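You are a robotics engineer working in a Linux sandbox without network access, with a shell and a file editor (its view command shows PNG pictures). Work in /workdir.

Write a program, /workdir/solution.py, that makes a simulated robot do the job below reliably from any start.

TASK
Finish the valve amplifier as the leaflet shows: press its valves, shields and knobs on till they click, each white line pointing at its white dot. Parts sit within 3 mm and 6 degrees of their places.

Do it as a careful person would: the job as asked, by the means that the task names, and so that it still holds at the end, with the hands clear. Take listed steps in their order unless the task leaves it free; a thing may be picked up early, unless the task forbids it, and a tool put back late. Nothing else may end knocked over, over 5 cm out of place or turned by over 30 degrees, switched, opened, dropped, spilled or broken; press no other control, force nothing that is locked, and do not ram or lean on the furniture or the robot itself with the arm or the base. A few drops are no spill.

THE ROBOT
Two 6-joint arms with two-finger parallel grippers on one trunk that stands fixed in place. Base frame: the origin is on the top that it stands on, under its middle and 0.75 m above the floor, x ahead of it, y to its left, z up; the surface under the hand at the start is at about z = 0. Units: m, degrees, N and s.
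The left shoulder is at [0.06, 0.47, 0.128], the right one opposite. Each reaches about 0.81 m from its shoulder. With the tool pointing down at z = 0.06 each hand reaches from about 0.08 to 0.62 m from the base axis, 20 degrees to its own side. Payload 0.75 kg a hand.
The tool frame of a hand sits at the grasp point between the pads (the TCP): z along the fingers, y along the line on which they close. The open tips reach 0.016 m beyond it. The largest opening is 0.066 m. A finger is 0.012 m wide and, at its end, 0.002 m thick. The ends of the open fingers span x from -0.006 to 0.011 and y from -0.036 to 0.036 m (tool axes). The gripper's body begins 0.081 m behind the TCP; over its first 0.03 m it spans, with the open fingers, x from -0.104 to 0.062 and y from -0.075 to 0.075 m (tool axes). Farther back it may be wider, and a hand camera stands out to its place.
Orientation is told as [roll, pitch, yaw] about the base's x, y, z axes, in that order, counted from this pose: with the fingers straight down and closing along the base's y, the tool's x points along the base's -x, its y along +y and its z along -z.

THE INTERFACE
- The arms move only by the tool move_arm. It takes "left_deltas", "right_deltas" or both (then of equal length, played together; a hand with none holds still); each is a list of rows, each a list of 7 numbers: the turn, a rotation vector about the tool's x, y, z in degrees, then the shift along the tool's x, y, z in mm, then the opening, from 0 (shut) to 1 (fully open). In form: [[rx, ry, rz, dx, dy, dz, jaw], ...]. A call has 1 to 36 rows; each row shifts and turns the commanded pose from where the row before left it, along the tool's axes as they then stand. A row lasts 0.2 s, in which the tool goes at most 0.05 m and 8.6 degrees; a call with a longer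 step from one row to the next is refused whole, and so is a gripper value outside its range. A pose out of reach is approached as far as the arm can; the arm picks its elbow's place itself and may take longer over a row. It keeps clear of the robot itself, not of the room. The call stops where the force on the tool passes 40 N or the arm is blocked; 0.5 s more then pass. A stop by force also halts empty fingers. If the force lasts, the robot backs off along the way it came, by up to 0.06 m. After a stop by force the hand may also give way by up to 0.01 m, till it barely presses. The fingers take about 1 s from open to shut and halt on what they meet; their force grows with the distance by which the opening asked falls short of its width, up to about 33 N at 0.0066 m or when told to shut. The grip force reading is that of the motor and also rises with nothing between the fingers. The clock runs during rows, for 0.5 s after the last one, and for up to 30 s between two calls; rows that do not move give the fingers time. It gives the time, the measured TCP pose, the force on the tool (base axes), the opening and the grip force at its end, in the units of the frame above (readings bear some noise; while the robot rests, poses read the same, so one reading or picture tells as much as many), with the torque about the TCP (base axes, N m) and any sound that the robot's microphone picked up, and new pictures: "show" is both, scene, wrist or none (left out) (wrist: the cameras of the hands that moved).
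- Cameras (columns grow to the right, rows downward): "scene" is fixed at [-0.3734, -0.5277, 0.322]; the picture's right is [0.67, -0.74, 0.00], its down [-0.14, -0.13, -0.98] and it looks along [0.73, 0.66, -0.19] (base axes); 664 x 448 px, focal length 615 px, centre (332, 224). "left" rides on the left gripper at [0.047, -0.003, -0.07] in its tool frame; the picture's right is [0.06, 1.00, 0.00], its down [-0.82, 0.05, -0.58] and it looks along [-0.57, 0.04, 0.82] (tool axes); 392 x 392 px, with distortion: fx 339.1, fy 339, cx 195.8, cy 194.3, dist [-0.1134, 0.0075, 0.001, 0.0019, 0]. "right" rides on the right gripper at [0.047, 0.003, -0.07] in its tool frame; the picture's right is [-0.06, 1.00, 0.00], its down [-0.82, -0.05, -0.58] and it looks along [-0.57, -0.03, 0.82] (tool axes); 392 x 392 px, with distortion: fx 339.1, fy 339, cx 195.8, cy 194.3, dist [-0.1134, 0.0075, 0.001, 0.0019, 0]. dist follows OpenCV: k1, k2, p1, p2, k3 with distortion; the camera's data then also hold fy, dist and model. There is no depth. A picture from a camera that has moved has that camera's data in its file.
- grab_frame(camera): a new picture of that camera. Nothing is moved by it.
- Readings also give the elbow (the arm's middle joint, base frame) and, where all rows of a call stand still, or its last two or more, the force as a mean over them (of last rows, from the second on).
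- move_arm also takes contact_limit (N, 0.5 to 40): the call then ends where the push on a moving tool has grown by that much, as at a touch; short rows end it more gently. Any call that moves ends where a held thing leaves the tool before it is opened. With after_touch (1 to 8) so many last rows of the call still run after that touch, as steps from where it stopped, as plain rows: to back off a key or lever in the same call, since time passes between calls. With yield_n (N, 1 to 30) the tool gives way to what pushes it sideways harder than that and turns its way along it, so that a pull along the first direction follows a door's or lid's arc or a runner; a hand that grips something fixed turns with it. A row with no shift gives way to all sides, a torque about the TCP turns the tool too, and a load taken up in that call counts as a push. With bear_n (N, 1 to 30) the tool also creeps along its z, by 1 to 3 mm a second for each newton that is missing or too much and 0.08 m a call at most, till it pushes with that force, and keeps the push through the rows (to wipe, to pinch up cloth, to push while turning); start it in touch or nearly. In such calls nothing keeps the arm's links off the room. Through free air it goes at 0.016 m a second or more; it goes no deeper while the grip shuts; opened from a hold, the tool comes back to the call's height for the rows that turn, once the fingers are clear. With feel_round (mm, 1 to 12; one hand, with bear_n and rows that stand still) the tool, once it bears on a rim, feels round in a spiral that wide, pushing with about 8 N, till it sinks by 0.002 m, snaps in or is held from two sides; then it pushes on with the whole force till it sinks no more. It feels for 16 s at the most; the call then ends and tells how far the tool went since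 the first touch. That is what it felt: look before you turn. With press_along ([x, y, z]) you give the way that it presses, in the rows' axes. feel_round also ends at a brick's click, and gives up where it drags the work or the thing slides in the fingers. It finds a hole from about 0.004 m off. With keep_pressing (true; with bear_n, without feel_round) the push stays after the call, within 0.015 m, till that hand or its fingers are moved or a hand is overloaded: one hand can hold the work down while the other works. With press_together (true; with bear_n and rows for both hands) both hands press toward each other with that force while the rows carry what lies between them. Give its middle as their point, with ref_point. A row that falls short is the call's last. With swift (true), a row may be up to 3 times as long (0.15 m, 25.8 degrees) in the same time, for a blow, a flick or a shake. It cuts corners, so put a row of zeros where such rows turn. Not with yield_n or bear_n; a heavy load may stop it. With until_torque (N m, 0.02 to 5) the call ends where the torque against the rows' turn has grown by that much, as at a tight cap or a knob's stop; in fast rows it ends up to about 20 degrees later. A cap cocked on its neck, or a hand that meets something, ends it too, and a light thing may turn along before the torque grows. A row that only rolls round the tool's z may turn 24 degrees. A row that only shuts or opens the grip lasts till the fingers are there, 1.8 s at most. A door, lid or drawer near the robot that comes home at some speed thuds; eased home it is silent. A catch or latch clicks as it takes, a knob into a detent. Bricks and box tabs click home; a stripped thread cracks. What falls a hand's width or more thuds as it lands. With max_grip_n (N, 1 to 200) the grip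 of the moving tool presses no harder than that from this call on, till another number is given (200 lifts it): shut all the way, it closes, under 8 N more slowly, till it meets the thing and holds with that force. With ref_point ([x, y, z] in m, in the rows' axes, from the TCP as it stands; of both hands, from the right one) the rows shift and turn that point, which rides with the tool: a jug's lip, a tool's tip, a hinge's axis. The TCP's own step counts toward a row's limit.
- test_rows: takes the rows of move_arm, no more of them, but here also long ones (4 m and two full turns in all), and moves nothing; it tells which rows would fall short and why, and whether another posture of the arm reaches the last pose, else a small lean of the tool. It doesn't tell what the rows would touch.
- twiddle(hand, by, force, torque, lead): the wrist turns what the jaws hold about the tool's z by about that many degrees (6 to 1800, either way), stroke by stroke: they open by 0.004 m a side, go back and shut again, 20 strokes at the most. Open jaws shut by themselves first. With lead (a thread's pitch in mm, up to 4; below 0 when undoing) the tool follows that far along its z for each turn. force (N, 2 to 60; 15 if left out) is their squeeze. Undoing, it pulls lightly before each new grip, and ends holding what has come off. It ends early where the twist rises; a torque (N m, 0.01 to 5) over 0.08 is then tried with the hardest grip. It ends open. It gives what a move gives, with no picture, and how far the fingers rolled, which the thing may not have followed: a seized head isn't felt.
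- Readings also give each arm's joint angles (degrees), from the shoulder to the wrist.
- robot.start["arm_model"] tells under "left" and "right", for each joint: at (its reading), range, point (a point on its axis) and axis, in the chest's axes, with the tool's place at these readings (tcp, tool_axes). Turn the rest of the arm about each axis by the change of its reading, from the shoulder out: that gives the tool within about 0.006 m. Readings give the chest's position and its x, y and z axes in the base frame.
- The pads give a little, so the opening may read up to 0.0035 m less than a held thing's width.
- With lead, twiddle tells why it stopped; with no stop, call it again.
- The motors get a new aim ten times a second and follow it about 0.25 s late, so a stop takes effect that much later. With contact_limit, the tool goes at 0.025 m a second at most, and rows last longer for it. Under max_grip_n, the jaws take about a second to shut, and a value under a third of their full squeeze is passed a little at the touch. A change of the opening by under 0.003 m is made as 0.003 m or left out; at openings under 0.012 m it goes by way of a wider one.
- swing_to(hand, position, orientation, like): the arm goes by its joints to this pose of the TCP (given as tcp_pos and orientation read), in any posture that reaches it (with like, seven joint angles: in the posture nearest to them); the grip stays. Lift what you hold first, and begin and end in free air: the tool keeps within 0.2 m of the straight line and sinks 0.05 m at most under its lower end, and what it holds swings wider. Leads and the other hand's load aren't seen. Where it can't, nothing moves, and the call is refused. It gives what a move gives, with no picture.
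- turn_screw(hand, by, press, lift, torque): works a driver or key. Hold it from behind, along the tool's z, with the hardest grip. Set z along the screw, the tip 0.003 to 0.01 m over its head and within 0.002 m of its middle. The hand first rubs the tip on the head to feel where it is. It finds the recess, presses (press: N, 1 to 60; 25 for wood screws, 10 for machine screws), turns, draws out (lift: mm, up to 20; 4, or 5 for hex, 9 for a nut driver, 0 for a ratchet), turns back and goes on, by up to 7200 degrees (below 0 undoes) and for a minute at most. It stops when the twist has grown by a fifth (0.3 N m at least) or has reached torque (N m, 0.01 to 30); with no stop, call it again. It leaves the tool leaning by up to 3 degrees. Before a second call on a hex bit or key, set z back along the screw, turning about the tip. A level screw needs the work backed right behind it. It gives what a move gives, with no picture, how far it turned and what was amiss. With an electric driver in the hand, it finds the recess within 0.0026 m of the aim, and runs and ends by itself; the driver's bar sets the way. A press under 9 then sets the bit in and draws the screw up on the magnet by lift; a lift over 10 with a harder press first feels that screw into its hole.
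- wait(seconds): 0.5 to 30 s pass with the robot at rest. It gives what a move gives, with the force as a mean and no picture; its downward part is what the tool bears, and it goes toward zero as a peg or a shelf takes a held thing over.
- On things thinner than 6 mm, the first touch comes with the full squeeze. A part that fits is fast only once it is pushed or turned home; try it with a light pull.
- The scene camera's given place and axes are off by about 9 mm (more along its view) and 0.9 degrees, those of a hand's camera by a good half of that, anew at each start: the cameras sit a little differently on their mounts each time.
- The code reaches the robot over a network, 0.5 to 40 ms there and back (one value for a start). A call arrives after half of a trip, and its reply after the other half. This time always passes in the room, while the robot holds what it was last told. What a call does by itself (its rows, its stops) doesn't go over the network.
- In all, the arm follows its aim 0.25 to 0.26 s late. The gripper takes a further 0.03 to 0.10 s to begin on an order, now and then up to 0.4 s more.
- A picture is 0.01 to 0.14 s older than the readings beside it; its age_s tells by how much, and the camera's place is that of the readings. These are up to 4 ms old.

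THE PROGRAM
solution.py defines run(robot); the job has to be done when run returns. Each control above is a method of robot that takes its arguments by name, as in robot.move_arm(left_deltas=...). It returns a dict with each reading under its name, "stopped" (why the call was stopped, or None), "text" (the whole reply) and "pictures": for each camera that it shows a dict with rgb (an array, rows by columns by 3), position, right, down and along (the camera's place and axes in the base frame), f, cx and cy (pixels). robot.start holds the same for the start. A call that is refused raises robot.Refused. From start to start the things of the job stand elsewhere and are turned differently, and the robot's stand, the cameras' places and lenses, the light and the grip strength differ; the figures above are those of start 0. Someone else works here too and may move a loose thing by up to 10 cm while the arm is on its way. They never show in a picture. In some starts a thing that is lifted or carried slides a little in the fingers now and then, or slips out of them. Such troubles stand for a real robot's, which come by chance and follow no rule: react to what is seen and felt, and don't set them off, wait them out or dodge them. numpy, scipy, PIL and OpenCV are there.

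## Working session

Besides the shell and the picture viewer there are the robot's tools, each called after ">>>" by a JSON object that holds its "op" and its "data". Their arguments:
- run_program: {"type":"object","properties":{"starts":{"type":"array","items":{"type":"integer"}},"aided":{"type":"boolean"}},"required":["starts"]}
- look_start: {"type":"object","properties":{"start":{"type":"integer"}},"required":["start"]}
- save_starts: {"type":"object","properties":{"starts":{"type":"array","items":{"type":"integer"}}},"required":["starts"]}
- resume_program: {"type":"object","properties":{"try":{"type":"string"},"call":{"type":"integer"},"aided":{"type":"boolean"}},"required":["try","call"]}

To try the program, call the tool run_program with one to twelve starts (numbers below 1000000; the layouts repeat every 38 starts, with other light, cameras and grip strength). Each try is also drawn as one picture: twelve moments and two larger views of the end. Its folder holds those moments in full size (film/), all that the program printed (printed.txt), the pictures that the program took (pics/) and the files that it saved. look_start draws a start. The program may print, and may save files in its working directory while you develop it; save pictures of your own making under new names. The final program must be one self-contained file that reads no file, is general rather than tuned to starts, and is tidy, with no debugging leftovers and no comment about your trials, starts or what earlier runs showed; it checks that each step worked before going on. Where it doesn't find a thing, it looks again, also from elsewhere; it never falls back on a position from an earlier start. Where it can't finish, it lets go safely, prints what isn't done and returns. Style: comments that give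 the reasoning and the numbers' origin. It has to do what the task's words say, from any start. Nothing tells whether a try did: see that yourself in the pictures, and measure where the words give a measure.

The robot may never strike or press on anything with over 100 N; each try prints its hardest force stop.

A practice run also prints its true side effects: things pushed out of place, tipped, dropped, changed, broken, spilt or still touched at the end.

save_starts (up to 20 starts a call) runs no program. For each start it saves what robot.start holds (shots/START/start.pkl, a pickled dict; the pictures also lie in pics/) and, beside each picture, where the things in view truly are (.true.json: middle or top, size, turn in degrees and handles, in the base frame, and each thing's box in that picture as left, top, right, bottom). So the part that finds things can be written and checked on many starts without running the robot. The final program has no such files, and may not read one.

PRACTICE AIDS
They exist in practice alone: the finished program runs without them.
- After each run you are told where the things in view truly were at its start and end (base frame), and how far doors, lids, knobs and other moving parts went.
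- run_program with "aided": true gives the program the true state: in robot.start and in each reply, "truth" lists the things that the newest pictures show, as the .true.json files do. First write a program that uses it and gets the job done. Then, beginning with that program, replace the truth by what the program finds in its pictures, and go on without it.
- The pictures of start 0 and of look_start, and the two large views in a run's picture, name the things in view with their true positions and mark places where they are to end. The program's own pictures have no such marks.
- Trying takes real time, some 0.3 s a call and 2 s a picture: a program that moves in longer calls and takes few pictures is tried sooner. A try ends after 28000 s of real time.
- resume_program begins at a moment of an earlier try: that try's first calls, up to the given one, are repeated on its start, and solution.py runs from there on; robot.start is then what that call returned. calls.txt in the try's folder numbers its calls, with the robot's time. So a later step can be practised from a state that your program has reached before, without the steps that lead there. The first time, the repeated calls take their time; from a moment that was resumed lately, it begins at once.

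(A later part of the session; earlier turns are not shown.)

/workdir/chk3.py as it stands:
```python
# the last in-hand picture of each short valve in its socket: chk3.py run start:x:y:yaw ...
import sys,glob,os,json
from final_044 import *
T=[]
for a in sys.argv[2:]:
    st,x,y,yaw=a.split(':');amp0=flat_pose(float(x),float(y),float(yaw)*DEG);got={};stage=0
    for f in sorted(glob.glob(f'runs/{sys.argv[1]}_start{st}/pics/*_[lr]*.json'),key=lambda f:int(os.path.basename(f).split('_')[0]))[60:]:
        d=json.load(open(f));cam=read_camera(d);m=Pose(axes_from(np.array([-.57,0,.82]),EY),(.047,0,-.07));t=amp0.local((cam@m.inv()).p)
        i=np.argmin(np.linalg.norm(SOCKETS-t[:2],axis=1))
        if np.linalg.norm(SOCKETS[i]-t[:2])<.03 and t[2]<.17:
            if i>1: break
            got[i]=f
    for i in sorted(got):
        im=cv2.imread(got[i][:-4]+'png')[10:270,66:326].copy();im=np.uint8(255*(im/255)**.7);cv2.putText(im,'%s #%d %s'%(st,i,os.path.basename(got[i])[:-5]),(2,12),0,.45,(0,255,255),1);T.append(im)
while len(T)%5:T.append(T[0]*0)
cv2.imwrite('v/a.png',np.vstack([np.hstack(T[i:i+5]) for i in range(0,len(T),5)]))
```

View /workdir/v/a.png

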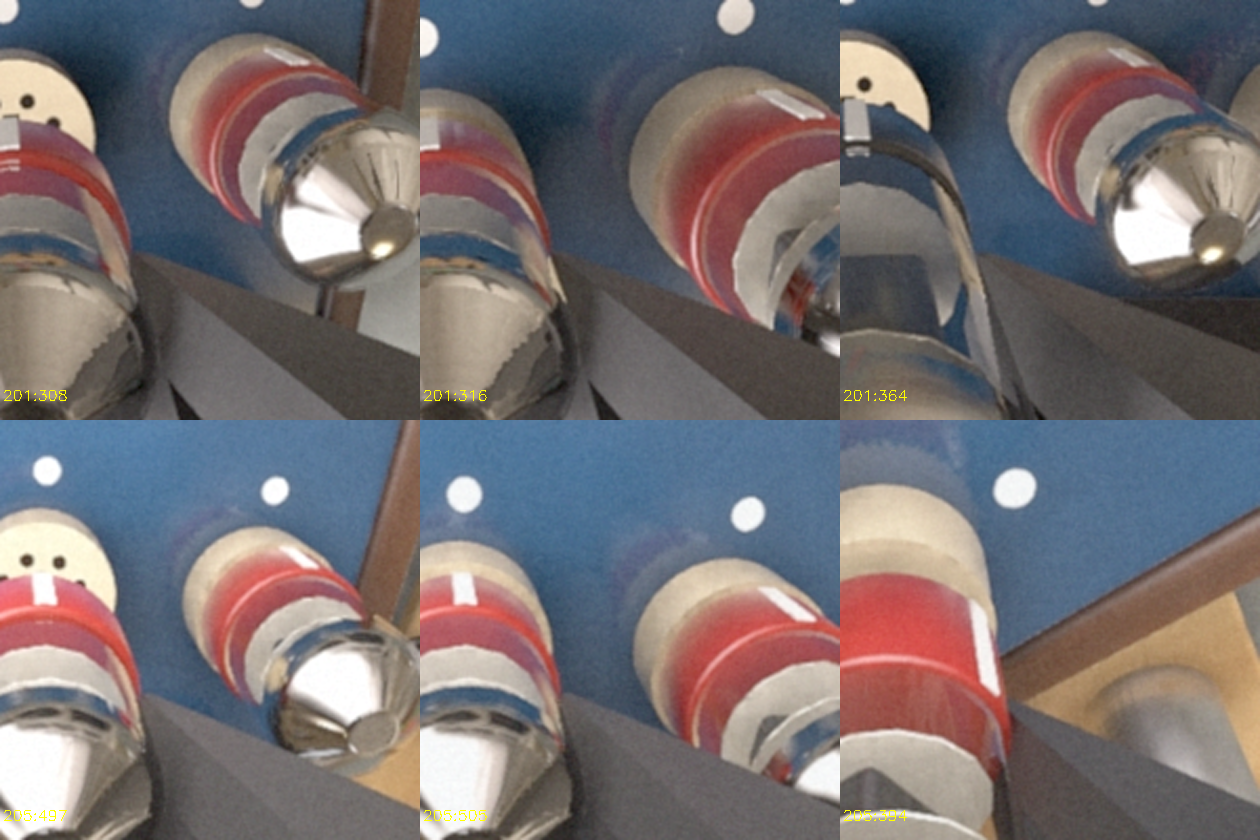

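>>> {"op": "run_program", "data": {"starts": [228,229,230,231,232,233,234,235,236,237,217,218]}}

```text
start 228: the program ran to its end; ended at 1947 s after 956 calls; force stops 0; side effects: none; picture: runs/045_start228/film.png
truly, at the start (base frame, m): valve amplifier middle [0.272, 0.054, 0.051], turned -92.0 degrees; short valve middle [0.186, 0.321, 0.015], turned 172.0 degrees; short valve middle [0.268, 0.238, 0.045], turned -95.0 degrees; tall valve middle [0.359, 0.426, 0.015], turned -106.0 degrees; tall valve middle [0.338, 0.232, 0.058], turned -95.0 degrees; valve shield middle [0.338, -0.159, 0.027], turned 156.0 degrees; valve shield middle [0.352, -0.262, 0.019], turned -90.0 degrees; pointer knob middle [0.207, -0.119, 0.017], turned -117.0 degrees; pointer knob middle [0.257, -0.117, 0.017], turned -168.0 degrees; pointer knob middle [0.223, -0.233, 0.017], turned -47.0 degrees; valve board middle [0.305, 0.266, 0.012], turned -95.0 degrees; amplifier leaflet middle [0.541, -0.011, 0.133], turned -92.0 degrees; knob board middle [0.274, -0.167, 0.004], turned -86.0 degrees; red plug middle [0.262, -0.291, 0.007], turned 90.0 degrees; red patch lead middle [0.392, -0.312, 0.003]; orange t-shirt middle [0.384, 0.519, 0.034], its own corners (two of the hem, then the upper outer ends) [[0.464, 0.523, 0.001], [0.393, 0.511, 0.001], [0.331, 0.614, 0.001], [0.438, 0.458, 0.001]], the middle of its top edge [0.304, 0.531, 0.01], 17% lying open
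truly, at the end (base frame, m): valve amplifier middle [0.272, 0.054, 0.051], turned -92.0 degrees; short valve middle [0.271, 0.079, 0.086], turned -92.0 degrees; short valve middle [0.273, 0.128, 0.086], turned -92.0 degrees; tall valve middle [0.267, -0.021, 0.099], turned -91.0 degrees; tall valve middle [0.269, 0.028, 0.099], turned -92.0 degrees; valve shield middle [0.271, 0.079, 0.088], turned 105.0 degrees; valve shield middle [0.273, 0.129, 0.088], turned -73.0 degrees; pointer knob middle [0.212, 0.056, 0.061], turned -92.0 degrees; pointer knob middle [0.209, -0.006, 0.061], turned -92.0 degrees; pointer knob middle [0.214, 0.118, 0.061], turned -92.0 degrees; synthesizer tune knob middle [0.358, -0.496, 0.064], turned to 135.0 degrees (shut 0.0, open 270.0); synthesizer speed knob middle [0.358, -0.552, 0.064], turned to 135.0 degrees (shut 0.0, open 270.0); synthesizer decay knob middle [0.358, -0.608, 0.064], turned to 135.0 degrees (shut 0.0, open 270.0); orange t-shirt middle [0.384, 0.519, 0.034], its own corners (two of the hem, then the upper outer ends) [[0.464, 0.523, 0.001], [0.393, 0.511, 0.001], [0.331, 0.614, 0.001], [0.438, 0.458, 0.001]], the middle of its top edge [0.304, 0.531, 0.01], 17% lying open; patch synthesizer middle [0.302, -0.58, 0.029], turned -90.0 degrees; green plug middle [0.262, -0.416, 0.007], turned 90.0 degrees
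truly, parts that move: synthesizer tune knob turns from 0 (shut) to 270 (open) degrees: 135 at the start, 135 to 135 on the way, 135 at the end; synthesizer speed knob turns from 0 (shut) to 270 (open) degrees: 135 at the start, 135 to 135 on the way, 135 at the end; synthesizer decay knob turns from 0 (shut) to 270 (open) degrees: 135 at the start, 135 to 135 on the way, 135 at the end
Setback: a fitted part has popped out.

start 229: the program ran to its end; ended at 2523 s after 1217 calls; force stops 0; side effects: none; picture: runs/045_start229/film.png
truly, at the start (base frame, m): valve amplifier middle [0.305, 0.05, 0.051], turned -90.0 degrees; short valve middle [0.218, 0.381, 0.015], turned 97.0 degrees; short valve middle [0.279, 0.188, 0.015], turned -82.0 degrees; tall valve middle [0.33, 0.296, 0.058], turned -90.0 degrees; tall valve middle [0.345, 0.18, 0.049], turned 75.0 degrees; valve shield middle [0.373, -0.127, 0.026], turned 3.0 degrees; valve shield middle [0.319, -0.218, 0.027], turned 65.0 degrees; pointer knob middle [0.232, -0.122, 0.017], turned -92.0 degrees; pointer knob middle [0.285, -0.084, 0.011], turned 177.0 degrees; pointer knob middle [0.207, -0.188, 0.017], turned -43.0 degrees; valve board middle [0.295, 0.265, 0.012], turned -90.0 degrees; knob board middle [0.286, -0.163, 0.004], turned -92.0 degrees; amplifier leaflet middle [0.574, 0.167, 0.133], turned -87.0 degrees; red plug middle [0.262, -0.291, 0.007], turned 90.0 degrees; red patch lead middle [0.392, -0.312, 0.003]; red plug middle [0.262, -0.333, 0.007], turned 90.0 degrees
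truly, at the end (base frame, m): valve amplifier middle [0.305, 0.05, 0.051], turned -90.0 degrees; short valve middle [0.303, 0.125, 0.086], turned -90.0 degrees; short valve middle [0.303, 0.075, 0.086], turned -90.0 degrees; tall valve middle [0.303, 0.024, 0.099], turned -90.0 degrees; tall valve middle [0.303, -0.025, 0.099], turned -89.0 degrees; valve shield middle [0.303, 0.125, 0.088], turned -173.0 degrees; valve shield middle [0.303, 0.075, 0.088], turned -122.0 degrees; pointer knob middle [0.245, 0.112, 0.061], turned -90.0 degrees; pointer knob middle [0.245, -0.012, 0.061], turned -90.0 degrees; pointer knob middle [0.245, 0.05, 0.061], turned -90.0 degrees; synthesizer tune knob middle [0.358, -0.496, 0.064], turned to 135.0 degrees (shut 0.0, open 270.0); synthesizer speed knob middle [0.358, -0.552, 0.064], turned to 135.0 degrees (shut 0.0, open 270.0); synthesizer decay knob middle [0.358, -0.608, 0.064], turned to 135.0 degrees (shut 0.0, open 270.0); patch synthesizer middle [0.302, -0.58, 0.029], turned -90.0 degrees; orange t-shirt middle [0.384, 0.519, 0.034], its own corners (two of the hem, then the upper outer ends) [[0.464, 0.523, 0.001], [0.393, 0.511, 0.001], [0.331, 0.614, 0.001], [0.438, 0.458, 0.001]], the middle of its top edge [0.304, 0.531, 0.01], 17% lying open; green plug middle [0.262, -0.416, 0.007], turned 90.0 degrees
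truly, parts that move: synthesizer tune knob turns from 0 (shut) to 270 (open) degrees: 135 at the start, 135 to 135 on the way, 135 at the end; synthesizer speed knob turns from 0 (shut) to 270 (open) degrees: 135 at the start, 135 to 135 on the way, 135 at the end; synthesizer decay knob turns from 0 (shut) to 270 (open) degrees: 135 at the start, 135 to 135 on the way, 135 at the end
Setback: a tall valve has tipped in the fingers.

start 230: the program ran to its end; ended at 2800 s after 1307 calls; force stops 0; side effects: none; picture: runs/045_start230/film.png
truly, at the start (base frame, m): valve amplifier middle [0.313, 0.021, 0.051], turned -180.0 degrees; short valve middle [0.242, 0.382, 0.015], turned 179.0 degrees; short valve middle [0.255, 0.185, 0.02], turned -49.0 degrees; tall valve middle [0.471, 0.342, 0.015], turned 5.0 degrees; tall valve middle [0.366, 0.129, 0.015], turned 90.0 degrees; valve shield middle [0.345, -0.128, 0.046], turned -90.0 degrees; valve shield middle [0.323, -0.192, 0.027], turned 87.0 degrees; pointer knob middle [0.198, -0.164, 0.011], turned -90.0 degrees; pointer knob middle [0.283, -0.146, 0.017], turned 170.0 degrees; pointer knob middle [0.262, -0.198, 0.017], turned 89.0 degrees; valve board middle [0.295, 0.265, 0.012], turned -90.0 degrees; knob board middle [0.295, -0.162, 0.004], turned -90.0 degrees; amplifier leaflet middle [0.578, 0.03, 0.133], turned -84.0 degrees; red plug middle [0.262, -0.291, 0.007], turned 90.0 degrees; red plug middle [0.262, -0.333, 0.007], turned 90.0 degrees; red patch lead middle [0.391, -0.312, 0.003]
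truly, at the end (base frame, m): valve amplifier middle [0.313, 0.021, 0.051], turned -180.0 degrees; short valve middle [0.338, 0.024, 0.086], turned -179.0 degrees; short valve middle [0.388, 0.024, 0.086], turned -179.0 degrees; tall valve middle [0.238, 0.023, 0.099], turned -179.0 degrees; tall valve middle [0.287, 0.023, 0.099], turned -179.0 degrees; valve shield middle [0.338, 0.024, 0.088], turned 92.0 degrees; valve shield middle [0.388, 0.024, 0.088], turned -74.0 degrees; pointer knob middle [0.251, 0.081, 0.061], turned -180.0 degrees; pointer knob middle [0.313, 0.081, 0.061], turned -179.0 degrees; pointer knob middle [0.375, 0.082, 0.061], turned -179.0 degrees; synthesizer tune knob middle [0.358, -0.496, 0.064], turned to 135.0 degrees (shut 0.0, open 270.0); synthesizer speed knob middle [0.358, -0.552, 0.064], turned to 135.0 degrees (shut 0.0, open 270.0); synthesizer decay knob middle [0.358, -0.608, 0.064], turned to 135.0 degrees (shut 0.0, open 270.0); patch synthesizer middle [0.302, -0.58, 0.029], turned -90.0 degrees; green plug middle [0.262, -0.416, 0.007], turned 90.0 degrees; orange t-shirt middle [0.385, 0.519, 0.034], its own corners (two of the hem, then the upper outer ends) [[0.464, 0.523, 0.001], [0.394, 0.511, 0.001], [0.331, 0.614, 0.001], [0.438, 0.457, 0.001]], the middle of its top edge [0.304, 0.531, 0.01], 17% lying open
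truly, parts that move: synthesizer tune knob turns from 0 (shut) to 270 (open) degrees: 135 at the start, 135 to 135 on the way, 135 at the end; synthesizer speed knob turns from 0 (shut) to 270 (open) degrees: 135 at the start, 135 to 135 on the way, 135 at the end; synthesizer decay knob turns from 0 (shut) to 270 (open) degrees: 135 at the start, 135 to 135 on the way, 135 at the end
Setback: a knob is not where it was.

start 231: the program ran to its end; ended at 1954 s after 1015 calls; force stops 0; side effects: none; picture: runs/045_start231/film.png
truly, at the start (base frame, m): valve amplifier middle [0.345, 0.069, 0.051], turned -87.0 degrees; short valve middle [0.26, 0.296, 0.045], turned -90.0 degrees; short valve middle [0.26, 0.234, 0.045], turned -90.0 degrees; tall valve middle [0.354, 0.359, 0.015], turned 82.0 degrees; tall valve middle [0.33, 0.234, 0.058], turned -90.0 degrees; valve shield middle [0.348, -0.112, 0.046], turned -81.0 degrees; valve shield middle [0.321, -0.174, 0.027], turned -58.0 degrees; pointer knob middle [0.244, -0.123, 0.017], turned -81.0 degrees; pointer knob middle [0.286, -0.069, 0.011], turned -7.0 degrees; pointer knob middle [0.24, -0.202, 0.017], turned -161.0 degrees; knob board middle [0.304, -0.153, 0.004], turned -81.0 degrees; valve board middle [0.295, 0.265, 0.012], turned -90.0 degrees; amplifier leaflet middle [0.584, -0.002, 0.133], turned -97.0 degrees; red plug middle [0.262, -0.291, 0.007], turned 90.0 degrees; red patch lead middle [0.392, -0.312, 0.003]; red plug middle [0.262, -0.333, 0.007], turned 90.0 degrees
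truly, at the end (base frame, m): valve amplifier middle [0.345, 0.069, 0.051], turned -87.0 degrees; short valve middle [0.342, 0.094, 0.086], turned -86.0 degrees; short valve middle [0.339, 0.144, 0.086], turned -86.0 degrees; tall valve middle [0.347, -0.006, 0.099], turned -86.0 degrees; tall valve middle [0.345, 0.043, 0.099], turned -86.0 degrees; valve shield middle [0.342, 0.094, 0.088], turned -123.0 degrees; valve shield middle [0.339, 0.144, 0.088], turned 76.0 degrees; pointer knob middle [0.282, 0.128, 0.061], turned -87.0 degrees; pointer knob middle [0.289, 0.004, 0.061], turned -86.0 degrees; pointer knob middle [0.285, 0.066, 0.061], turned -86.0 degrees; synthesizer tune knob middle [0.358, -0.496, 0.064], turned to 135.0 degrees (shut 0.0, open 270.0); synthesizer speed knob middle [0.358, -0.552, 0.064], turned to 135.0 degrees (shut 0.0, open 270.0); synthesizer decay knob middle [0.358, -0.608, 0.064], turned to 135.0 degrees (shut 0.0, open 270.0); patch synthesizer middle [0.302, -0.58, 0.029], turned -90.0 degrees; orange t-shirt middle [0.384, 0.519, 0.034], its own corners (two of the hem, then the upper outer ends) [[0.464, 0.523, 0.001], [0.393, 0.511, 0.001], [0.331, 0.614, 0.001], [0.438, 0.458, 0.001]], the middle of its top edge [0.304, 0.531, 0.01], 17% lying open; green plug middle [0.262, -0.416, 0.007], turned 90.0 degrees
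truly, parts that move: synthesizer tune knob turns from 0 (shut) to 270 (open) degrees: 135 at the start, 135 to 135 on the way, 135 at the end; synthesizer speed knob turns from 0 (shut) to 270 (open) degrees: 135 at the start, 135 to 135 on the way, 135 at the end; synthesizer decay knob turns from 0 (shut) to 270 (open) degrees: 135 at the start, 135 to 135 on the way, 135 at the end
Setback: a shield doesn't go in.

start 232: the program ran to its end; ended at 1669 s after 825 calls; force stops 0; side effects: none; picture: runs/045_start232/film.png
truly, at the start (base frame, m): valve amplifier middle [0.306, 0.058, 0.051], turned -19.0 degrees; short valve middle [0.26, 0.296, 0.045], turned -90.0 degrees; short valve middle [0.26, 0.234, 0.045], turned -90.0 degrees; tall valve middle [0.33, 0.296, 0.058], turned -90.0 degrees; tall valve middle [0.33, 0.234, 0.058], turned -90.0 degrees; valve shield middle [0.361, -0.161, 0.046], turned -94.0 degrees; valve shield middle [0.356, -0.229, 0.046], turned -94.0 degrees; pointer knob middle [0.237, -0.163, 0.017], turned 163.0 degrees; pointer knob middle [0.297, -0.191, 0.017], turned -94.0 degrees; pointer knob middle [0.205, -0.204, 0.011], turned 89.0 degrees; valve board middle [0.295, 0.265, 0.012], turned -90.0 degrees; knob board middle [0.309, -0.192, 0.004], turned -94.0 degrees; red plug middle [0.262, -0.291, 0.007], turned 90.0 degrees; amplifier leaflet middle [0.595, 0.032, 0.133], turned -85.0 degrees; red plug middle [0.262, -0.333, 0.007], turned 90.0 degrees; red patch lead middle [0.392, -0.312, 0.003]
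truly, at the end (base frame, m): valve amplifier middle [0.306, 0.059, 0.051], turned -19.0 degrees; tall valve middle [0.33, 0.048, 0.099], turned -19.0 degrees; tall valve middle [0.376, 0.032, 0.099], turned -20.0 degrees; valve shield middle [0.282, 0.065, 0.088], turned -114.0 degrees; valve shield middle [0.234, 0.081, 0.088], turned -113.0 degrees; pointer knob middle [0.286, 0.002, 0.061], turned -19.0 degrees; pointer knob middle [0.228, 0.022, 0.061], turned -18.0 degrees; pointer knob middle [0.345, -0.019, 0.061], turned -19.0 degrees; synthesizer tune knob middle [0.358, -0.496, 0.064], turned to 135.0 degrees (shut 0.0, open 270.0); synthesizer speed knob middle [0.358, -0.552, 0.064], turned to 135.0 degrees (shut 0.0, open 270.0); synthesizer decay knob middle [0.358, -0.608, 0.064], turned to 135.0 degrees (shut 0.0, open 270.0); patch synthesizer middle [0.302, -0.58, 0.029], turned -90.0 degrees; orange t-shirt middle [0.384, 0.519, 0.034], its own corners (two of the hem, then the upper outer ends) [[0.464, 0.523, 0.001], [0.393, 0.511, 0.001], [0.331, 0.614, 0.001], [0.438, 0.458, 0.001]], the middle of its top edge [0.304, 0.531, 0.01], 17% lying open; green plug middle [0.262, -0.416, 0.007], turned 90.0 degrees; green plug middle [0.262, -0.374, 0.007], turned 90.0 degrees; synthesizer level knob middle [0.358, -0.664, 0.064], turned to 135.0 degrees (shut 0.0, open 270.0)
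truly, parts that move: synthesizer tune knob turns from 0 (shut) to 270 (open) degrees: 135 at the start, 135 to 135 on the way, 135 at the end; synthesizer speed knob turns from 0 (shut) to 270 (open) degrees: 135 at the start, 135 to 135 on the way, 135 at the end; synthesizer decay knob turns from 0 (shut) to 270 (open) degrees: 135 at the start, 135 to 135 on the way, 135 at the end; window handle turns from 0 (shut) to 90 (open) degrees: 0 at the start, 0 to 0 on the way, 0 at the end; synthesizer level knob turns from 0 (shut) to 270 (open) degrees: 135 at the start, 135 to 135 on the way, 135 at the end
Setback: a knob is not where it was.

start 233: the program ran to its end; ended at 3141 s after 1535 calls; force stops 0; side effects: none; picture: runs/045_start233/film.png
truly, at the start (base frame, m): valve amplifier middle [0.305, 0.05, 0.051], turned -90.0 degrees; short valve middle [0.164, 0.228, 0.015], turned 87.0 degrees; short valve middle [0.241, 0.178, 0.015], turned -87.0 degrees; tall valve middle [0.363, 0.342, 0.015], turned -120.0 degrees; tall valve middle [0.392, 0.195, 0.015], turned -61.0 degrees; valve shield middle [0.366, -0.134, 0.026], turned 115.0 degrees; valve shield middle [0.347, -0.24, 0.024], turned -157.0 degrees; pointer knob middle [0.205, -0.102, 0.013], turned -86.0 degrees; pointer knob middle [0.192, -0.219, 0.011], turned 88.0 degrees; knob board middle [0.295, -0.162, 0.004], turned -90.0 degrees; valve board middle [0.295, 0.265, 0.012], turned -90.0 degrees; red plug middle [0.262, -0.291, 0.007], turned 90.0 degrees; amplifier leaflet middle [0.589, 0.115, 0.133], turned -91.0 degrees; red patch lead middle [0.391, -0.312, 0.003]; red plug middle [0.262, -0.333, 0.007], turned 90.0 degrees; green plug middle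 [0.262, -0.374, 0.007], turned 90.0 degrees
truly, at the end (base frame, m): valve amplifier middle [0.305, 0.05, 0.051], turned -90.0 degrees; tall valve middle [0.303, 0.024, 0.099], turned -88.0 degrees; tall valve middle [0.303, -0.025, 0.099], turned -89.0 degrees; valve shield middle [0.303, 0.125, 0.088], turned -16.0 degrees; valve shield middle [0.303, 0.075, 0.088], turned -102.0 degrees; pointer knob middle [0.245, 0.112, 0.061], turned -91.0 degrees; pointer knob middle [0.245, 0.05, 0.061], turned -90.0 degrees; pointer knob middle [0.245, -0.012, 0.061], turned -90.0 degrees; synthesizer tune knob middle [0.358, -0.496, 0.064], turned to 135.0 degrees (shut 0.0, open 270.0); synthesizer speed knob middle [0.358, -0.552, 0.064], turned to 135.0 degrees (shut 0.0, open 270.0); synthesizer decay knob middle [0.358, -0.608, 0.064], turned to 135.0 degrees (shut 0.0, open 270.0); patch synthesizer middle [0.302, -0.58, 0.029], turned -90.0 degrees; orange t-shirt middle [0.385, 0.519, 0.034], its own corners (two of the hem, then the upper outer ends) [[0.464, 0.523, 0.001], [0.394, 0.511, 0.001], [0.331, 0.614, 0.001], [0.438, 0.457, 0.001]], the middle of its top edge [0.304, 0.531, 0.01], 17% lying open; green plug middle [0.262, -0.416, 0.007], turned 90.0 degrees; green plug middle [0.262, -0.374, 0.007], turned 90.0 degrees; synthesizer level knob middle [0.358, -0.664, 0.064], turned to 135.0 degrees (shut 0.0, open 270.0)
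truly, parts that move: synthesizer tune knob turns from 0 (shut) to 270 (open) degrees: 135 at the start, 135 to 135 on the way, 135 at the end; synthesizer speed knob turns from 0 (shut) to 270 (open) degrees: 135 at the start, 135 to 135 on the way, 135 at the end; synthesizer decay knob turns from 0 (shut) to 270 (open) degrees: 135 at the start, 135 to 135 on the way, 135 at the end; synthesizer level knob turns from 0 (shut) to 270 (open) degrees: 135 at the start, 135 to 135 on the way, 135 at the end
Setback: a knob has slid so that it can't be brought to its place.

start 234: the program ran to its end; ended at 2037 s after 973 calls; force stops 0; side effects: none; picture: runs/045_start234/film.png
truly, at the start (base frame, m): valve amplifier middle [0.279, 0.046, 0.051], turned 5.0 degrees; short valve middle [0.268, 0.345, 0.015], turned 75.0 degrees; short valve middle [0.26, 0.234, 0.045], turned -90.0 degrees; tall valve middle [0.319, 0.376, 0.015], turned -173.0 degrees; tall valve middle [0.443, 0.262, 0.015], turned -179.0 degrees; valve shield middle [0.355, -0.142, 0.027], turned 135.0 degrees; valve shield middle [0.314, -0.27, 0.018], turned -93.0 degrees; pointer knob middle [0.256, -0.106, 0.017], turned 92.0 degrees; pointer knob middle [0.28, -0.151, 0.017], turned 38.0 degrees; pointer knob middle [0.24, -0.202, 0.017], turned -90.0 degrees; knob board middle [0.295, -0.162, 0.004], turned -90.0 degrees; valve board middle [0.295, 0.265, 0.012], turned -90.0 degrees; amplifier leaflet middle [0.553, 0.028, 0.133], turned -90.0 degrees; red plug middle [0.262, -0.291, 0.007], turned 90.0 degrees; red patch lead middle [0.392, -0.312, 0.003]; red plug middle [0.262, -0.333, 0.007], turned 90.0 degrees
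truly, at the end (base frame, m): valve amplifier middle [0.279, 0.046, 0.051], turned 5.0 degrees; short valve middle [0.254, 0.042, 0.086], turned 5.0 degrees; short valve middle [0.204, 0.038, 0.086], turned 5.0 degrees; tall valve middle [0.354, 0.051, 0.099], turned 5.0 degrees; tall valve middle [0.305, 0.047, 0.099], turned 5.0 degrees; valve shield middle [0.254, 0.042, 0.088], turned -106.0 degrees; valve shield middle [0.204, 0.038, 0.088], turned 80.0 degrees; pointer knob middle [0.222, -0.019, 0.061], turned 4.0 degrees; pointer knob middle [0.346, -0.008, 0.061], turned 5.0 degrees; pointer knob middle [0.284, -0.013, 0.061], turned 4.0 degrees; synthesizer tune knob middle [0.358, -0.496, 0.064], turned to 135.0 degrees (shut 0.0, open 270.0); synthesizer speed knob middle [0.358, -0.552, 0.064], turned to 135.0 degrees (shut 0.0, open 270.0); synthesizer decay knob middle [0.358, -0.608, 0.064], turned to 135.0 degrees (shut 0.0, open 270.0); patch synthesizer middle [0.302, -0.58, 0.029], turned -90.0 degrees; orange t-shirt middle [0.384, 0.519, 0.034], its own corners (two of the hem, then the upper outer ends) [[0.464, 0.523, 0.001], [0.393, 0.511, 0.001], [0.331, 0.614, 0.001], [0.438, 0.458, 0.001]], the middle of its top edge [0.304, 0.531, 0.01], 17% lying open; green plug middle [0.262, -0.416, 0.007], turned 90.0 degrees
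truly, parts that move: synthesizer tune knob turns from 0 (shut) to 270 (open) degrees: 135 at the start, 135 to 135 on the way, 135 at the end; synthesizer speed knob turns from 0 (shut) to 270 (open) degrees: 135 at the start, 135 to 135 on the way, 135 at the end; synthesizer decay knob turns from 0 (shut) to 270 (open) degrees: 135 at the start, 135 to 135 on the way, 135 at the end
Setback: stopped in row 6 (right hand): the held thing left the tool; the commanded pose is now the measured one.
Setback: a shield has slipped out.

start 235: the program ran to its end; ended at 2676 s after 1235 calls; force stops 0; side effects: none; picture: runs/045_start235/film.png
truly, at the start (base frame, m): valve amplifier middle [0.272, 0.005, 0.051], turned -4.0 degrees; short valve middle [0.288, 0.294, 0.015], turned 72.0 degrees; tall valve middle [0.33, 0.246, 0.058], turned -90.0 degrees; tall valve middle [0.345, 0.124, 0.015], turned -120.0 degrees; valve shield middle [0.365, -0.115, 0.018], turned 94.0 degrees; valve shield middle [0.388, -0.291, 0.019], turned -92.0 degrees; pointer knob middle [0.212, -0.134, 0.011], turned 9.0 degrees; pointer knob middle [0.279, -0.156, 0.017], turned 11.0 degrees; pointer knob middle [0.219, -0.255, 0.017], turned 105.0 degrees; knob board middle [0.292, -0.213, 0.004], turned -86.0 degrees; amplifier leaflet middle [0.558, 0.12, 0.133], turned -98.0 degrees; valve board middle [0.295, 0.215, 0.012], turned -90.0 degrees; red plug middle [0.262, -0.341, 0.007], turned 90.0 degrees; red patch lead middle [0.392, -0.362, 0.003]; red plug middle [0.262, -0.383, 0.007], turned 90.0 degrees; green plug middle [0.262, -0.424, 0.007], turned 90.0 degrees
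truly, at the end (base frame, m): valve amplifier middle [0.272, 0.005, 0.051], turned -4.0 degrees; short valve middle [0.197, 0.008, 0.086], turned -5.0 degrees; short valve middle [0.247, 0.005, 0.086], turned -6.0 degrees; tall valve middle [0.298, 0.001, 0.099], turned -5.0 degrees; tall valve middle [0.347, -0.003, 0.099], turned -5.0 degrees; valve shield middle [0.247, 0.005, 0.088], turned 74.0 degrees; valve shield middle [0.197, 0.008, 0.088], turned -84.0 degrees; pointer knob middle [0.33, -0.06, 0.061], turned -4.0 degrees; pointer knob middle [0.206, -0.05, 0.061], turned -6.0 degrees; pointer knob middle [0.268, -0.055, 0.061], turned -5.0 degrees; synthesizer tune knob middle [0.358, -0.546, 0.064], turned to 135.0 degrees (shut 0.0, open 270.0); synthesizer speed knob middle [0.358, -0.602, 0.064], turned to 135.0 degrees (shut 0.0, open 270.0); orange t-shirt middle [0.384, 0.469, 0.034], its own corners (two of the hem, then the upper outer ends) [[0.464, 0.473, 0.001], [0.393, 0.461, 0.001], [0.331, 0.564, 0.001], [0.438, 0.408, 0.001]], the middle of its top edge [0.304, 0.481, 0.01], 17% lying open; green plug middle [0.262, -0.466, 0.007], turned 90.0 degrees; green plug middle [0.262, -0.424, 0.007], turned 90.0 degrees; red plug middle [0.262, -0.383, 0.007], turned 90.0 degrees
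truly, parts that move: synthesizer tune knob turns from 0 (shut) to 270 (open) degrees: 135 at the start, 135 to 135 on the way, 135 at the end; synthesizer speed knob turns from 0 (shut) to 270 (open) degrees: 135 at the start, 135 to 135 on the way, 135 at the end
Setback: a knob is not where it was.

start 236: the program ran to its end; ended at 2514 s after 1215 calls; force stops 0; side effects: none; picture: runs/045_start236/film.png
truly, at the start (base frame, m): valve amplifier middle [0.305, 0.15, 0.051], turned -90.0 degrees; short valve middle [0.204, 0.403, 0.015], turned 172.0 degrees; short valve middle [0.285, 0.286, 0.038], turned 165.0 degrees; tall valve middle [0.329, 0.531, 0.015], turned -92.0 degrees; tall valve middle [0.379, 0.29, 0.015], turned -65.0 degrees; valve shield middle [0.388, -0.051, 0.024], turned 60.0 degrees; valve shield middle [0.343, -0.109, 0.046], turned -93.0 degrees; pointer knob middle [0.242, -0.03, 0.017], turned -93.0 degrees; pointer knob middle [0.293, 0.015, 0.011], turned -12.0 degrees; pointer knob middle [0.247, -0.075, 0.017], turned 5.0 degrees; synthesizer speed knob middle [0.358, -0.452, 0.064], turned to 135.0 degrees (shut 0.0, open 270.0); synthesizer decay knob middle [0.358, -0.508, 0.064], turned to 135.0 degrees (shut 0.0, open 270.0); synthesizer tune knob middle [0.358, -0.396, 0.064], turned to 135.0 degrees (shut 0.0, open 270.0); synthesizer level knob middle [0.358, -0.564, 0.064], turned to 135.0 degrees (shut 0.0, open 270.0); patch synthesizer middle [0.302, -0.48, 0.029], turned -90.0 degrees; valve board middle [0.295, 0.365, 0.012], turned -90.0 degrees
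truly, at the end (base frame, m): valve amplifier middle [0.305, 0.15, 0.051], turned -90.0 degrees; tall valve middle [0.303, 0.075, 0.099], turned -89.0 degrees; tall valve middle [0.303, 0.124, 0.099], turned -89.0 degrees; valve shield middle [0.303, 0.225, 0.088], turned 103.0 degrees; valve shield middle [0.303, 0.175, 0.088], turned -123.0 degrees; pointer knob middle [0.245, 0.15, 0.061], turned -90.0 degrees; pointer knob middle [0.245, 0.088, 0.061], turned -90.0 degrees; pointer knob middle [0.245, 0.212, 0.061], turned -90.0 degrees; synthesizer speed knob middle [0.358, -0.452, 0.064], turned to 135.0 degrees (shut 0.0, open 270.0); synthesizer decay knob middle [0.358, -0.508, 0.064], turned to 135.0 degrees (shut 0.0, open 270.0); synthesizer tune knob middle [0.358, -0.396, 0.064], turned to 135.0 degrees (shut 0.0, open 270.0); synthesizer level knob middle [0.358, -0.564, 0.064], turned to 135.0 degrees (shut 0.0, open 270.0); patch synthesizer middle [0.302, -0.48, 0.029], turned -90.0 degrees; valve board middle [0.293, 0.365, 0.012], turned -91.0 degrees; orange t-shirt middle [0.384, 0.618, 0.033], its own corners (two of the hem, then the upper outer ends) [[0.464, 0.623, 0.001], [0.394, 0.611, 0.001], [0.331, 0.714, 0.001], [0.438, 0.557, 0.001]], the middle of its top edge [0.304, 0.631, 0.01], 17% lying open; green plug middle [0.262, -0.316, 0.007], turned 90.0 degrees
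truly, parts that move: synthesizer speed knob turns from 0 (shut) to 270 (open) degrees: 135 at the start, 135 to 135 on the way, 135 at the end; synthesizer decay knob turns from 0 (shut) to 270 (open) degrees: 135 at the start, 135 to 135 on the way, 135 at the end; synthesizer tune knob turns from 0 (shut) to 270 (open) degrees: 135 at the start, 135 to 135 on the way, 135 at the end; synthesizer level knob turns from 0 (shut) to 270 (open) degrees: 135 at the start, 135 to 135 on the way, 135 at the end
Setback: a knob has slid so that it can't be brought to its place.

start 237: the program ran to its end; ended at 1781 s after 888 calls; force stops 0; side effects: none; picture: runs/045_start237/film.png
truly, at the start (base frame, m): valve amplifier middle [0.321, 0.061, 0.051], turned 86.0 degrees; short valve middle [0.143, 0.353, 0.015], turned -15.0 degrees; short valve middle [0.26, 0.234, 0.045], turned -90.0 degrees; tall valve middle [0.397, 0.288, 0.015], turned -8.0 degrees; tall valve middle [0.33, 0.234, 0.058], turned -90.0 degrees; valve shield middle [0.352, -0.12, 0.046], turned -79.0 degrees; valve shield middle [0.371, -0.248, 0.018], turned -106.0 degrees; pointer knob middle [0.23, -0.161, 0.017], turned 154.0 degrees; pointer knob middle [0.309, -0.131, 0.017], turned 7.0 degrees; pointer knob middle [0.208, -0.236, 0.009], turned 21.0 degrees; valve board middle [0.295, 0.265, 0.012], turned -90.0 degrees; knob board middle [0.309, -0.162, 0.004], turned -79.0 degrees; amplifier leaflet middle [0.571, -0.039, 0.133], turned -88.0 degrees; red plug middle [0.262, -0.291, 0.007], turned 90.0 degrees; red patch lead middle [0.391, -0.312, 0.003]; red plug middle [0.262, -0.333, 0.007], turned 90.0 degrees
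truly, at the end (base frame, m): valve amplifier middle [0.321, 0.061, 0.051], turned 86.0 degrees; short valve middle [0.318, -0.014, 0.086], turned 86.0 degrees; tall valve middle [0.329, 0.136, 0.099], turned 87.0 degrees; tall valve middle [0.325, 0.087, 0.099], turned 86.0 degrees; valve shield middle [0.322, 0.036, 0.088], turned 7.0 degrees; valve shield middle [0.318, -0.014, 0.088], turned -141.0 degrees; pointer knob middle [0.377, -0.005, 0.061], turned 85.0 degrees; pointer knob middle [0.386, 0.119, 0.061], turned 85.0 degrees; pointer knob middle [0.381, 0.057, 0.061], turned 85.0 degrees; synthesizer tune knob middle [0.358, -0.496, 0.064], turned to 135.0 degrees (shut 0.0, open 270.0); synthesizer speed knob middle [0.358, -0.552, 0.064], turned to 135.0 degrees (shut 0.0, open 270.0); synthesizer decay knob middle [0.358, -0.608, 0.064], turned to 135.0 degrees (shut 0.0, open 270.0); patch synthesizer middle [0.302, -0.58, 0.029], turned -90.0 degrees; orange t-shirt middle [0.385, 0.519, 0.034], its own corners (two of the hem, then the upper outer ends) [[0.464, 0.523, 0.001], [0.394, 0.511, 0.001], [0.331, 0.614, 0.001], [0.438, 0.457, 0.001]], the middle of its top edge [0.304, 0.531, 0.01], 17% lying open; green plug middle [0.262, -0.416, 0.007], turned 90.0 degrees; green plug middle [0.262, -0.374, 0.007], turned 90.0 degrees
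truly, parts that move: synthesizer tune knob turns from 0 (shut) to 270 (open) degrees: 135 at the start, 135 to 135 on the way, 135 at the end; synthesizer speed knob turns from 0 (shut) to 270 (open) degrees: 135 at the start, 135 to 135 on the way, 135 at the end; synthesizer decay knob turns from 0 (shut) to 270 (open) degrees: 135 at the start, 135 to 135 on the way, 135 at the end

start 217: the program ran to its end; ended at 2859 s after 1362 calls; force stops 0; side effects: none; picture: runs/045_start217/film.png
truly, at the start (base frame, m): valve amplifier middle [0.305, -0.05, 0.051], turned -90.0 degrees; short valve middle [0.153, 0.218, 0.015], turned 8.0 degrees; short valve middle [0.268, 0.086, 0.015], turned -91.0 degrees; tall valve middle [0.412, 0.245, 0.015], turned 101.0 degrees; tall valve middle [0.505, 0.137, 0.015], turned 5.0 degrees; valve shield middle [0.328, -0.24, 0.027], turned 162.0 degrees; valve shield middle [0.345, -0.334, 0.026], turned -102.0 degrees; pointer knob middle [0.274, -0.232, 0.017], turned 161.0 degrees; pointer knob middle [0.303, -0.186, 0.013], turned 13.0 degrees; pointer knob middle [0.219, -0.317, 0.017], turned 5.0 degrees; knob board middle [0.292, -0.26, 0.004], turned -93.0 degrees; valve board middle [0.295, 0.165, 0.012], turned -90.0 degrees; red plug middle [0.262, -0.391, 0.007], turned 90.0 degrees; amplifier leaflet middle [0.548, -0.137, 0.133], turned -88.0 degrees; red plug middle [0.262, -0.433, 0.007], turned 90.0 degrees; red patch lead middle [0.391, -0.412, 0.003]
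truly, at the end (base frame, m): valve amplifier middle [0.305, -0.05, 0.051], turned -90.0 degrees; short valve middle [0.303, -0.025, 0.086], turned -91.0 degrees; short valve middle [0.303, 0.025, 0.086], turned -91.0 degrees; tall valve middle [0.303, -0.076, 0.099], turned -92.0 degrees; tall valve middle [0.303, -0.125, 0.099], turned -91.0 degrees; valve shield middle [0.303, -0.025, 0.088], turned 139.0 degrees; valve shield middle [0.303, 0.025, 0.088], turned 70.0 degrees; pointer knob middle [0.245, -0.05, 0.061], turned -90.0 degrees; pointer knob middle [0.245, -0.112, 0.061], turned -91.0 degrees; pointer knob middle [0.245, 0.012, 0.061], turned -90.0 degrees; synthesizer tune knob middle [0.358, -0.596, 0.064], turned to 135.0 degrees (shut 0.0, open 270.0); green plug middle [0.262, -0.474, 0.007], turned 90.0 degrees; orange t-shirt middle [0.385, 0.419, 0.034], its own corners (two of the hem, then the upper outer ends) [[0.464, 0.423, 0.001], [0.394, 0.411, 0.001], [0.331, 0.514, 0.001], [0.438, 0.357, 0.001]], the middle of its top edge [0.304, 0.431, 0.01], 17% lying open; red plug middle [0.262, -0.433, 0.007], turned 90.0 degrees; green plug middle [0.262, -0.516, 0.007], turned 90.0 degrees; red plug middle [0.262, -0.391, 0.007], turned 90.0 degrees
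truly, parts that move: synthesizer tune knob turns from 0 (shut) to 270 (open) degrees: 135 at the start, 135 to 135 on the way, 135 at the end; synthesizer speed knob turns from 0 (shut) to 270 (open) degrees: 135 at the start, 135 to 135 on the way, 135 at the end
Setback: a short valve has slipped out.
Setback: a short valve is not where it was.
Setback: a knob has slid so that it can't be brought to its place.

start 218: the program ran to its end; ended at 2391 s after 1121 calls; force stops 0; side effects: none; picture: runs/045_start218/film.png
truly, at the start (base frame, m): valve amplifier middle [0.305, 0.05, 0.051], turned -90.0 degrees; short valve middle [0.26, 0.296, 0.045], turned -90.0 degrees; short valve middle [0.195, 0.238, 0.015], turned -173.0 degrees; tall valve middle [0.33, 0.296, 0.058], turned -90.0 degrees; tall valve middle [0.323, 0.185, 0.015], turned 87.0 degrees; valve shield middle [0.367, -0.127, 0.026], turned -119.0 degrees; valve shield middle [0.358, -0.209, 0.026], turned -61.0 degrees; pointer knob middle [0.242, -0.12, 0.017], turned 172.0 degrees; pointer knob middle [0.294, -0.072, 0.011], turned -172.0 degrees; pointer knob middle [0.275, -0.176, 0.017], turned -173.0 degrees; valve board middle [0.295, 0.265, 0.012], turned -90.0 degrees; knob board middle [0.308, -0.162, 0.004], turned -77.0 degrees; amplifier leaflet middle [0.553, 0.064, 0.133], turned -93.0 degrees; red plug middle [0.262, -0.291, 0.007], turned 90.0 degrees; red patch lead middle [0.392, -0.312, 0.003]; red plug middle [0.262, -0.333, 0.007], turned 90.0 degrees
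truly, at the end (base frame, m): valve amplifier middle [0.305, 0.05, 0.051], turned -90.0 degrees; tall valve middle [0.303, 0.024, 0.099], turned -90.0 degrees; tall valve middle [0.303, -0.025, 0.099], turned -90.0 degrees; valve shield middle [0.303, 0.125, 0.088], turned 18.0 degrees; valve shield middle [0.303, 0.075, 0.088], turned -113.0 degrees; pointer knob middle [0.245, 0.112, 0.061], turned -88.0 degrees; pointer knob middle [0.245, -0.012, 0.061], turned -90.0 degrees; pointer knob middle [0.245, 0.05, 0.061], turned -91.0 degrees; synthesizer tune knob middle [0.358, -0.496, 0.064], turned to 135.0 degrees (shut 0.0, open 270.0); synthesizer speed knob middle [0.358, -0.552, 0.064], turned to 135.0 degrees (shut 0.0, open 270.0); synthesizer decay knob middle [0.358, -0.608, 0.064], turned to 135.0 degrees (shut 0.0, open 270.0); patch synthesizer middle [0.302, -0.58, 0.029], turned -90.0 degrees; orange t-shirt middle [0.384, 0.519, 0.034], its own corners (two of the hem, then the upper outer ends) [[0.464, 0.523, 0.001], [0.393, 0.511, 0.001], [0.331, 0.614, 0.001], [0.438, 0.458, 0.001]], the middle of its top edge [0.304, 0.531, 0.01], 17% lying open; green plug middle [0.262, -0.416, 0.007], turned 90.0 degrees; green plug middle [0.262, -0.374, 0.007], turned 90.0 degrees; synthesizer level knob middle [0.358, -0.664, 0.064], turned to 135.0 degrees (shut 0.0, open 270.0)
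truly, parts that move: synthesizer tune knob turns from 0 (shut) to 270 (open) degrees: 135 at the start, 135 to 135 on the way, 135 at the end; synthesizer speed knob turns from 0 (shut) to 270 (open) degrees: 135 at the start, 135 to 135 on the way, 135 at the end; synthesizer decay knob turns from 0 (shut) to 270 (open) degrees: 135 at the start, 135 to 135 on the way, 135 at the end; synthesizer level knob turns from 0 (shut) to 270 (open) degrees: 135 at the start, 135 to 135 on the way, 135 at the end
```

```bash
cd /workdir; export OMP_NUM_THREADS=1 OPENBLAS_NUM_THREADS=1; python3 chk3.py 045 232:.306:.058:-19 233:.305:.05:-90 236:.305:.15:-90 237:.321:.061:86 218:.305:.05:-90
```

```text
(no output)
```

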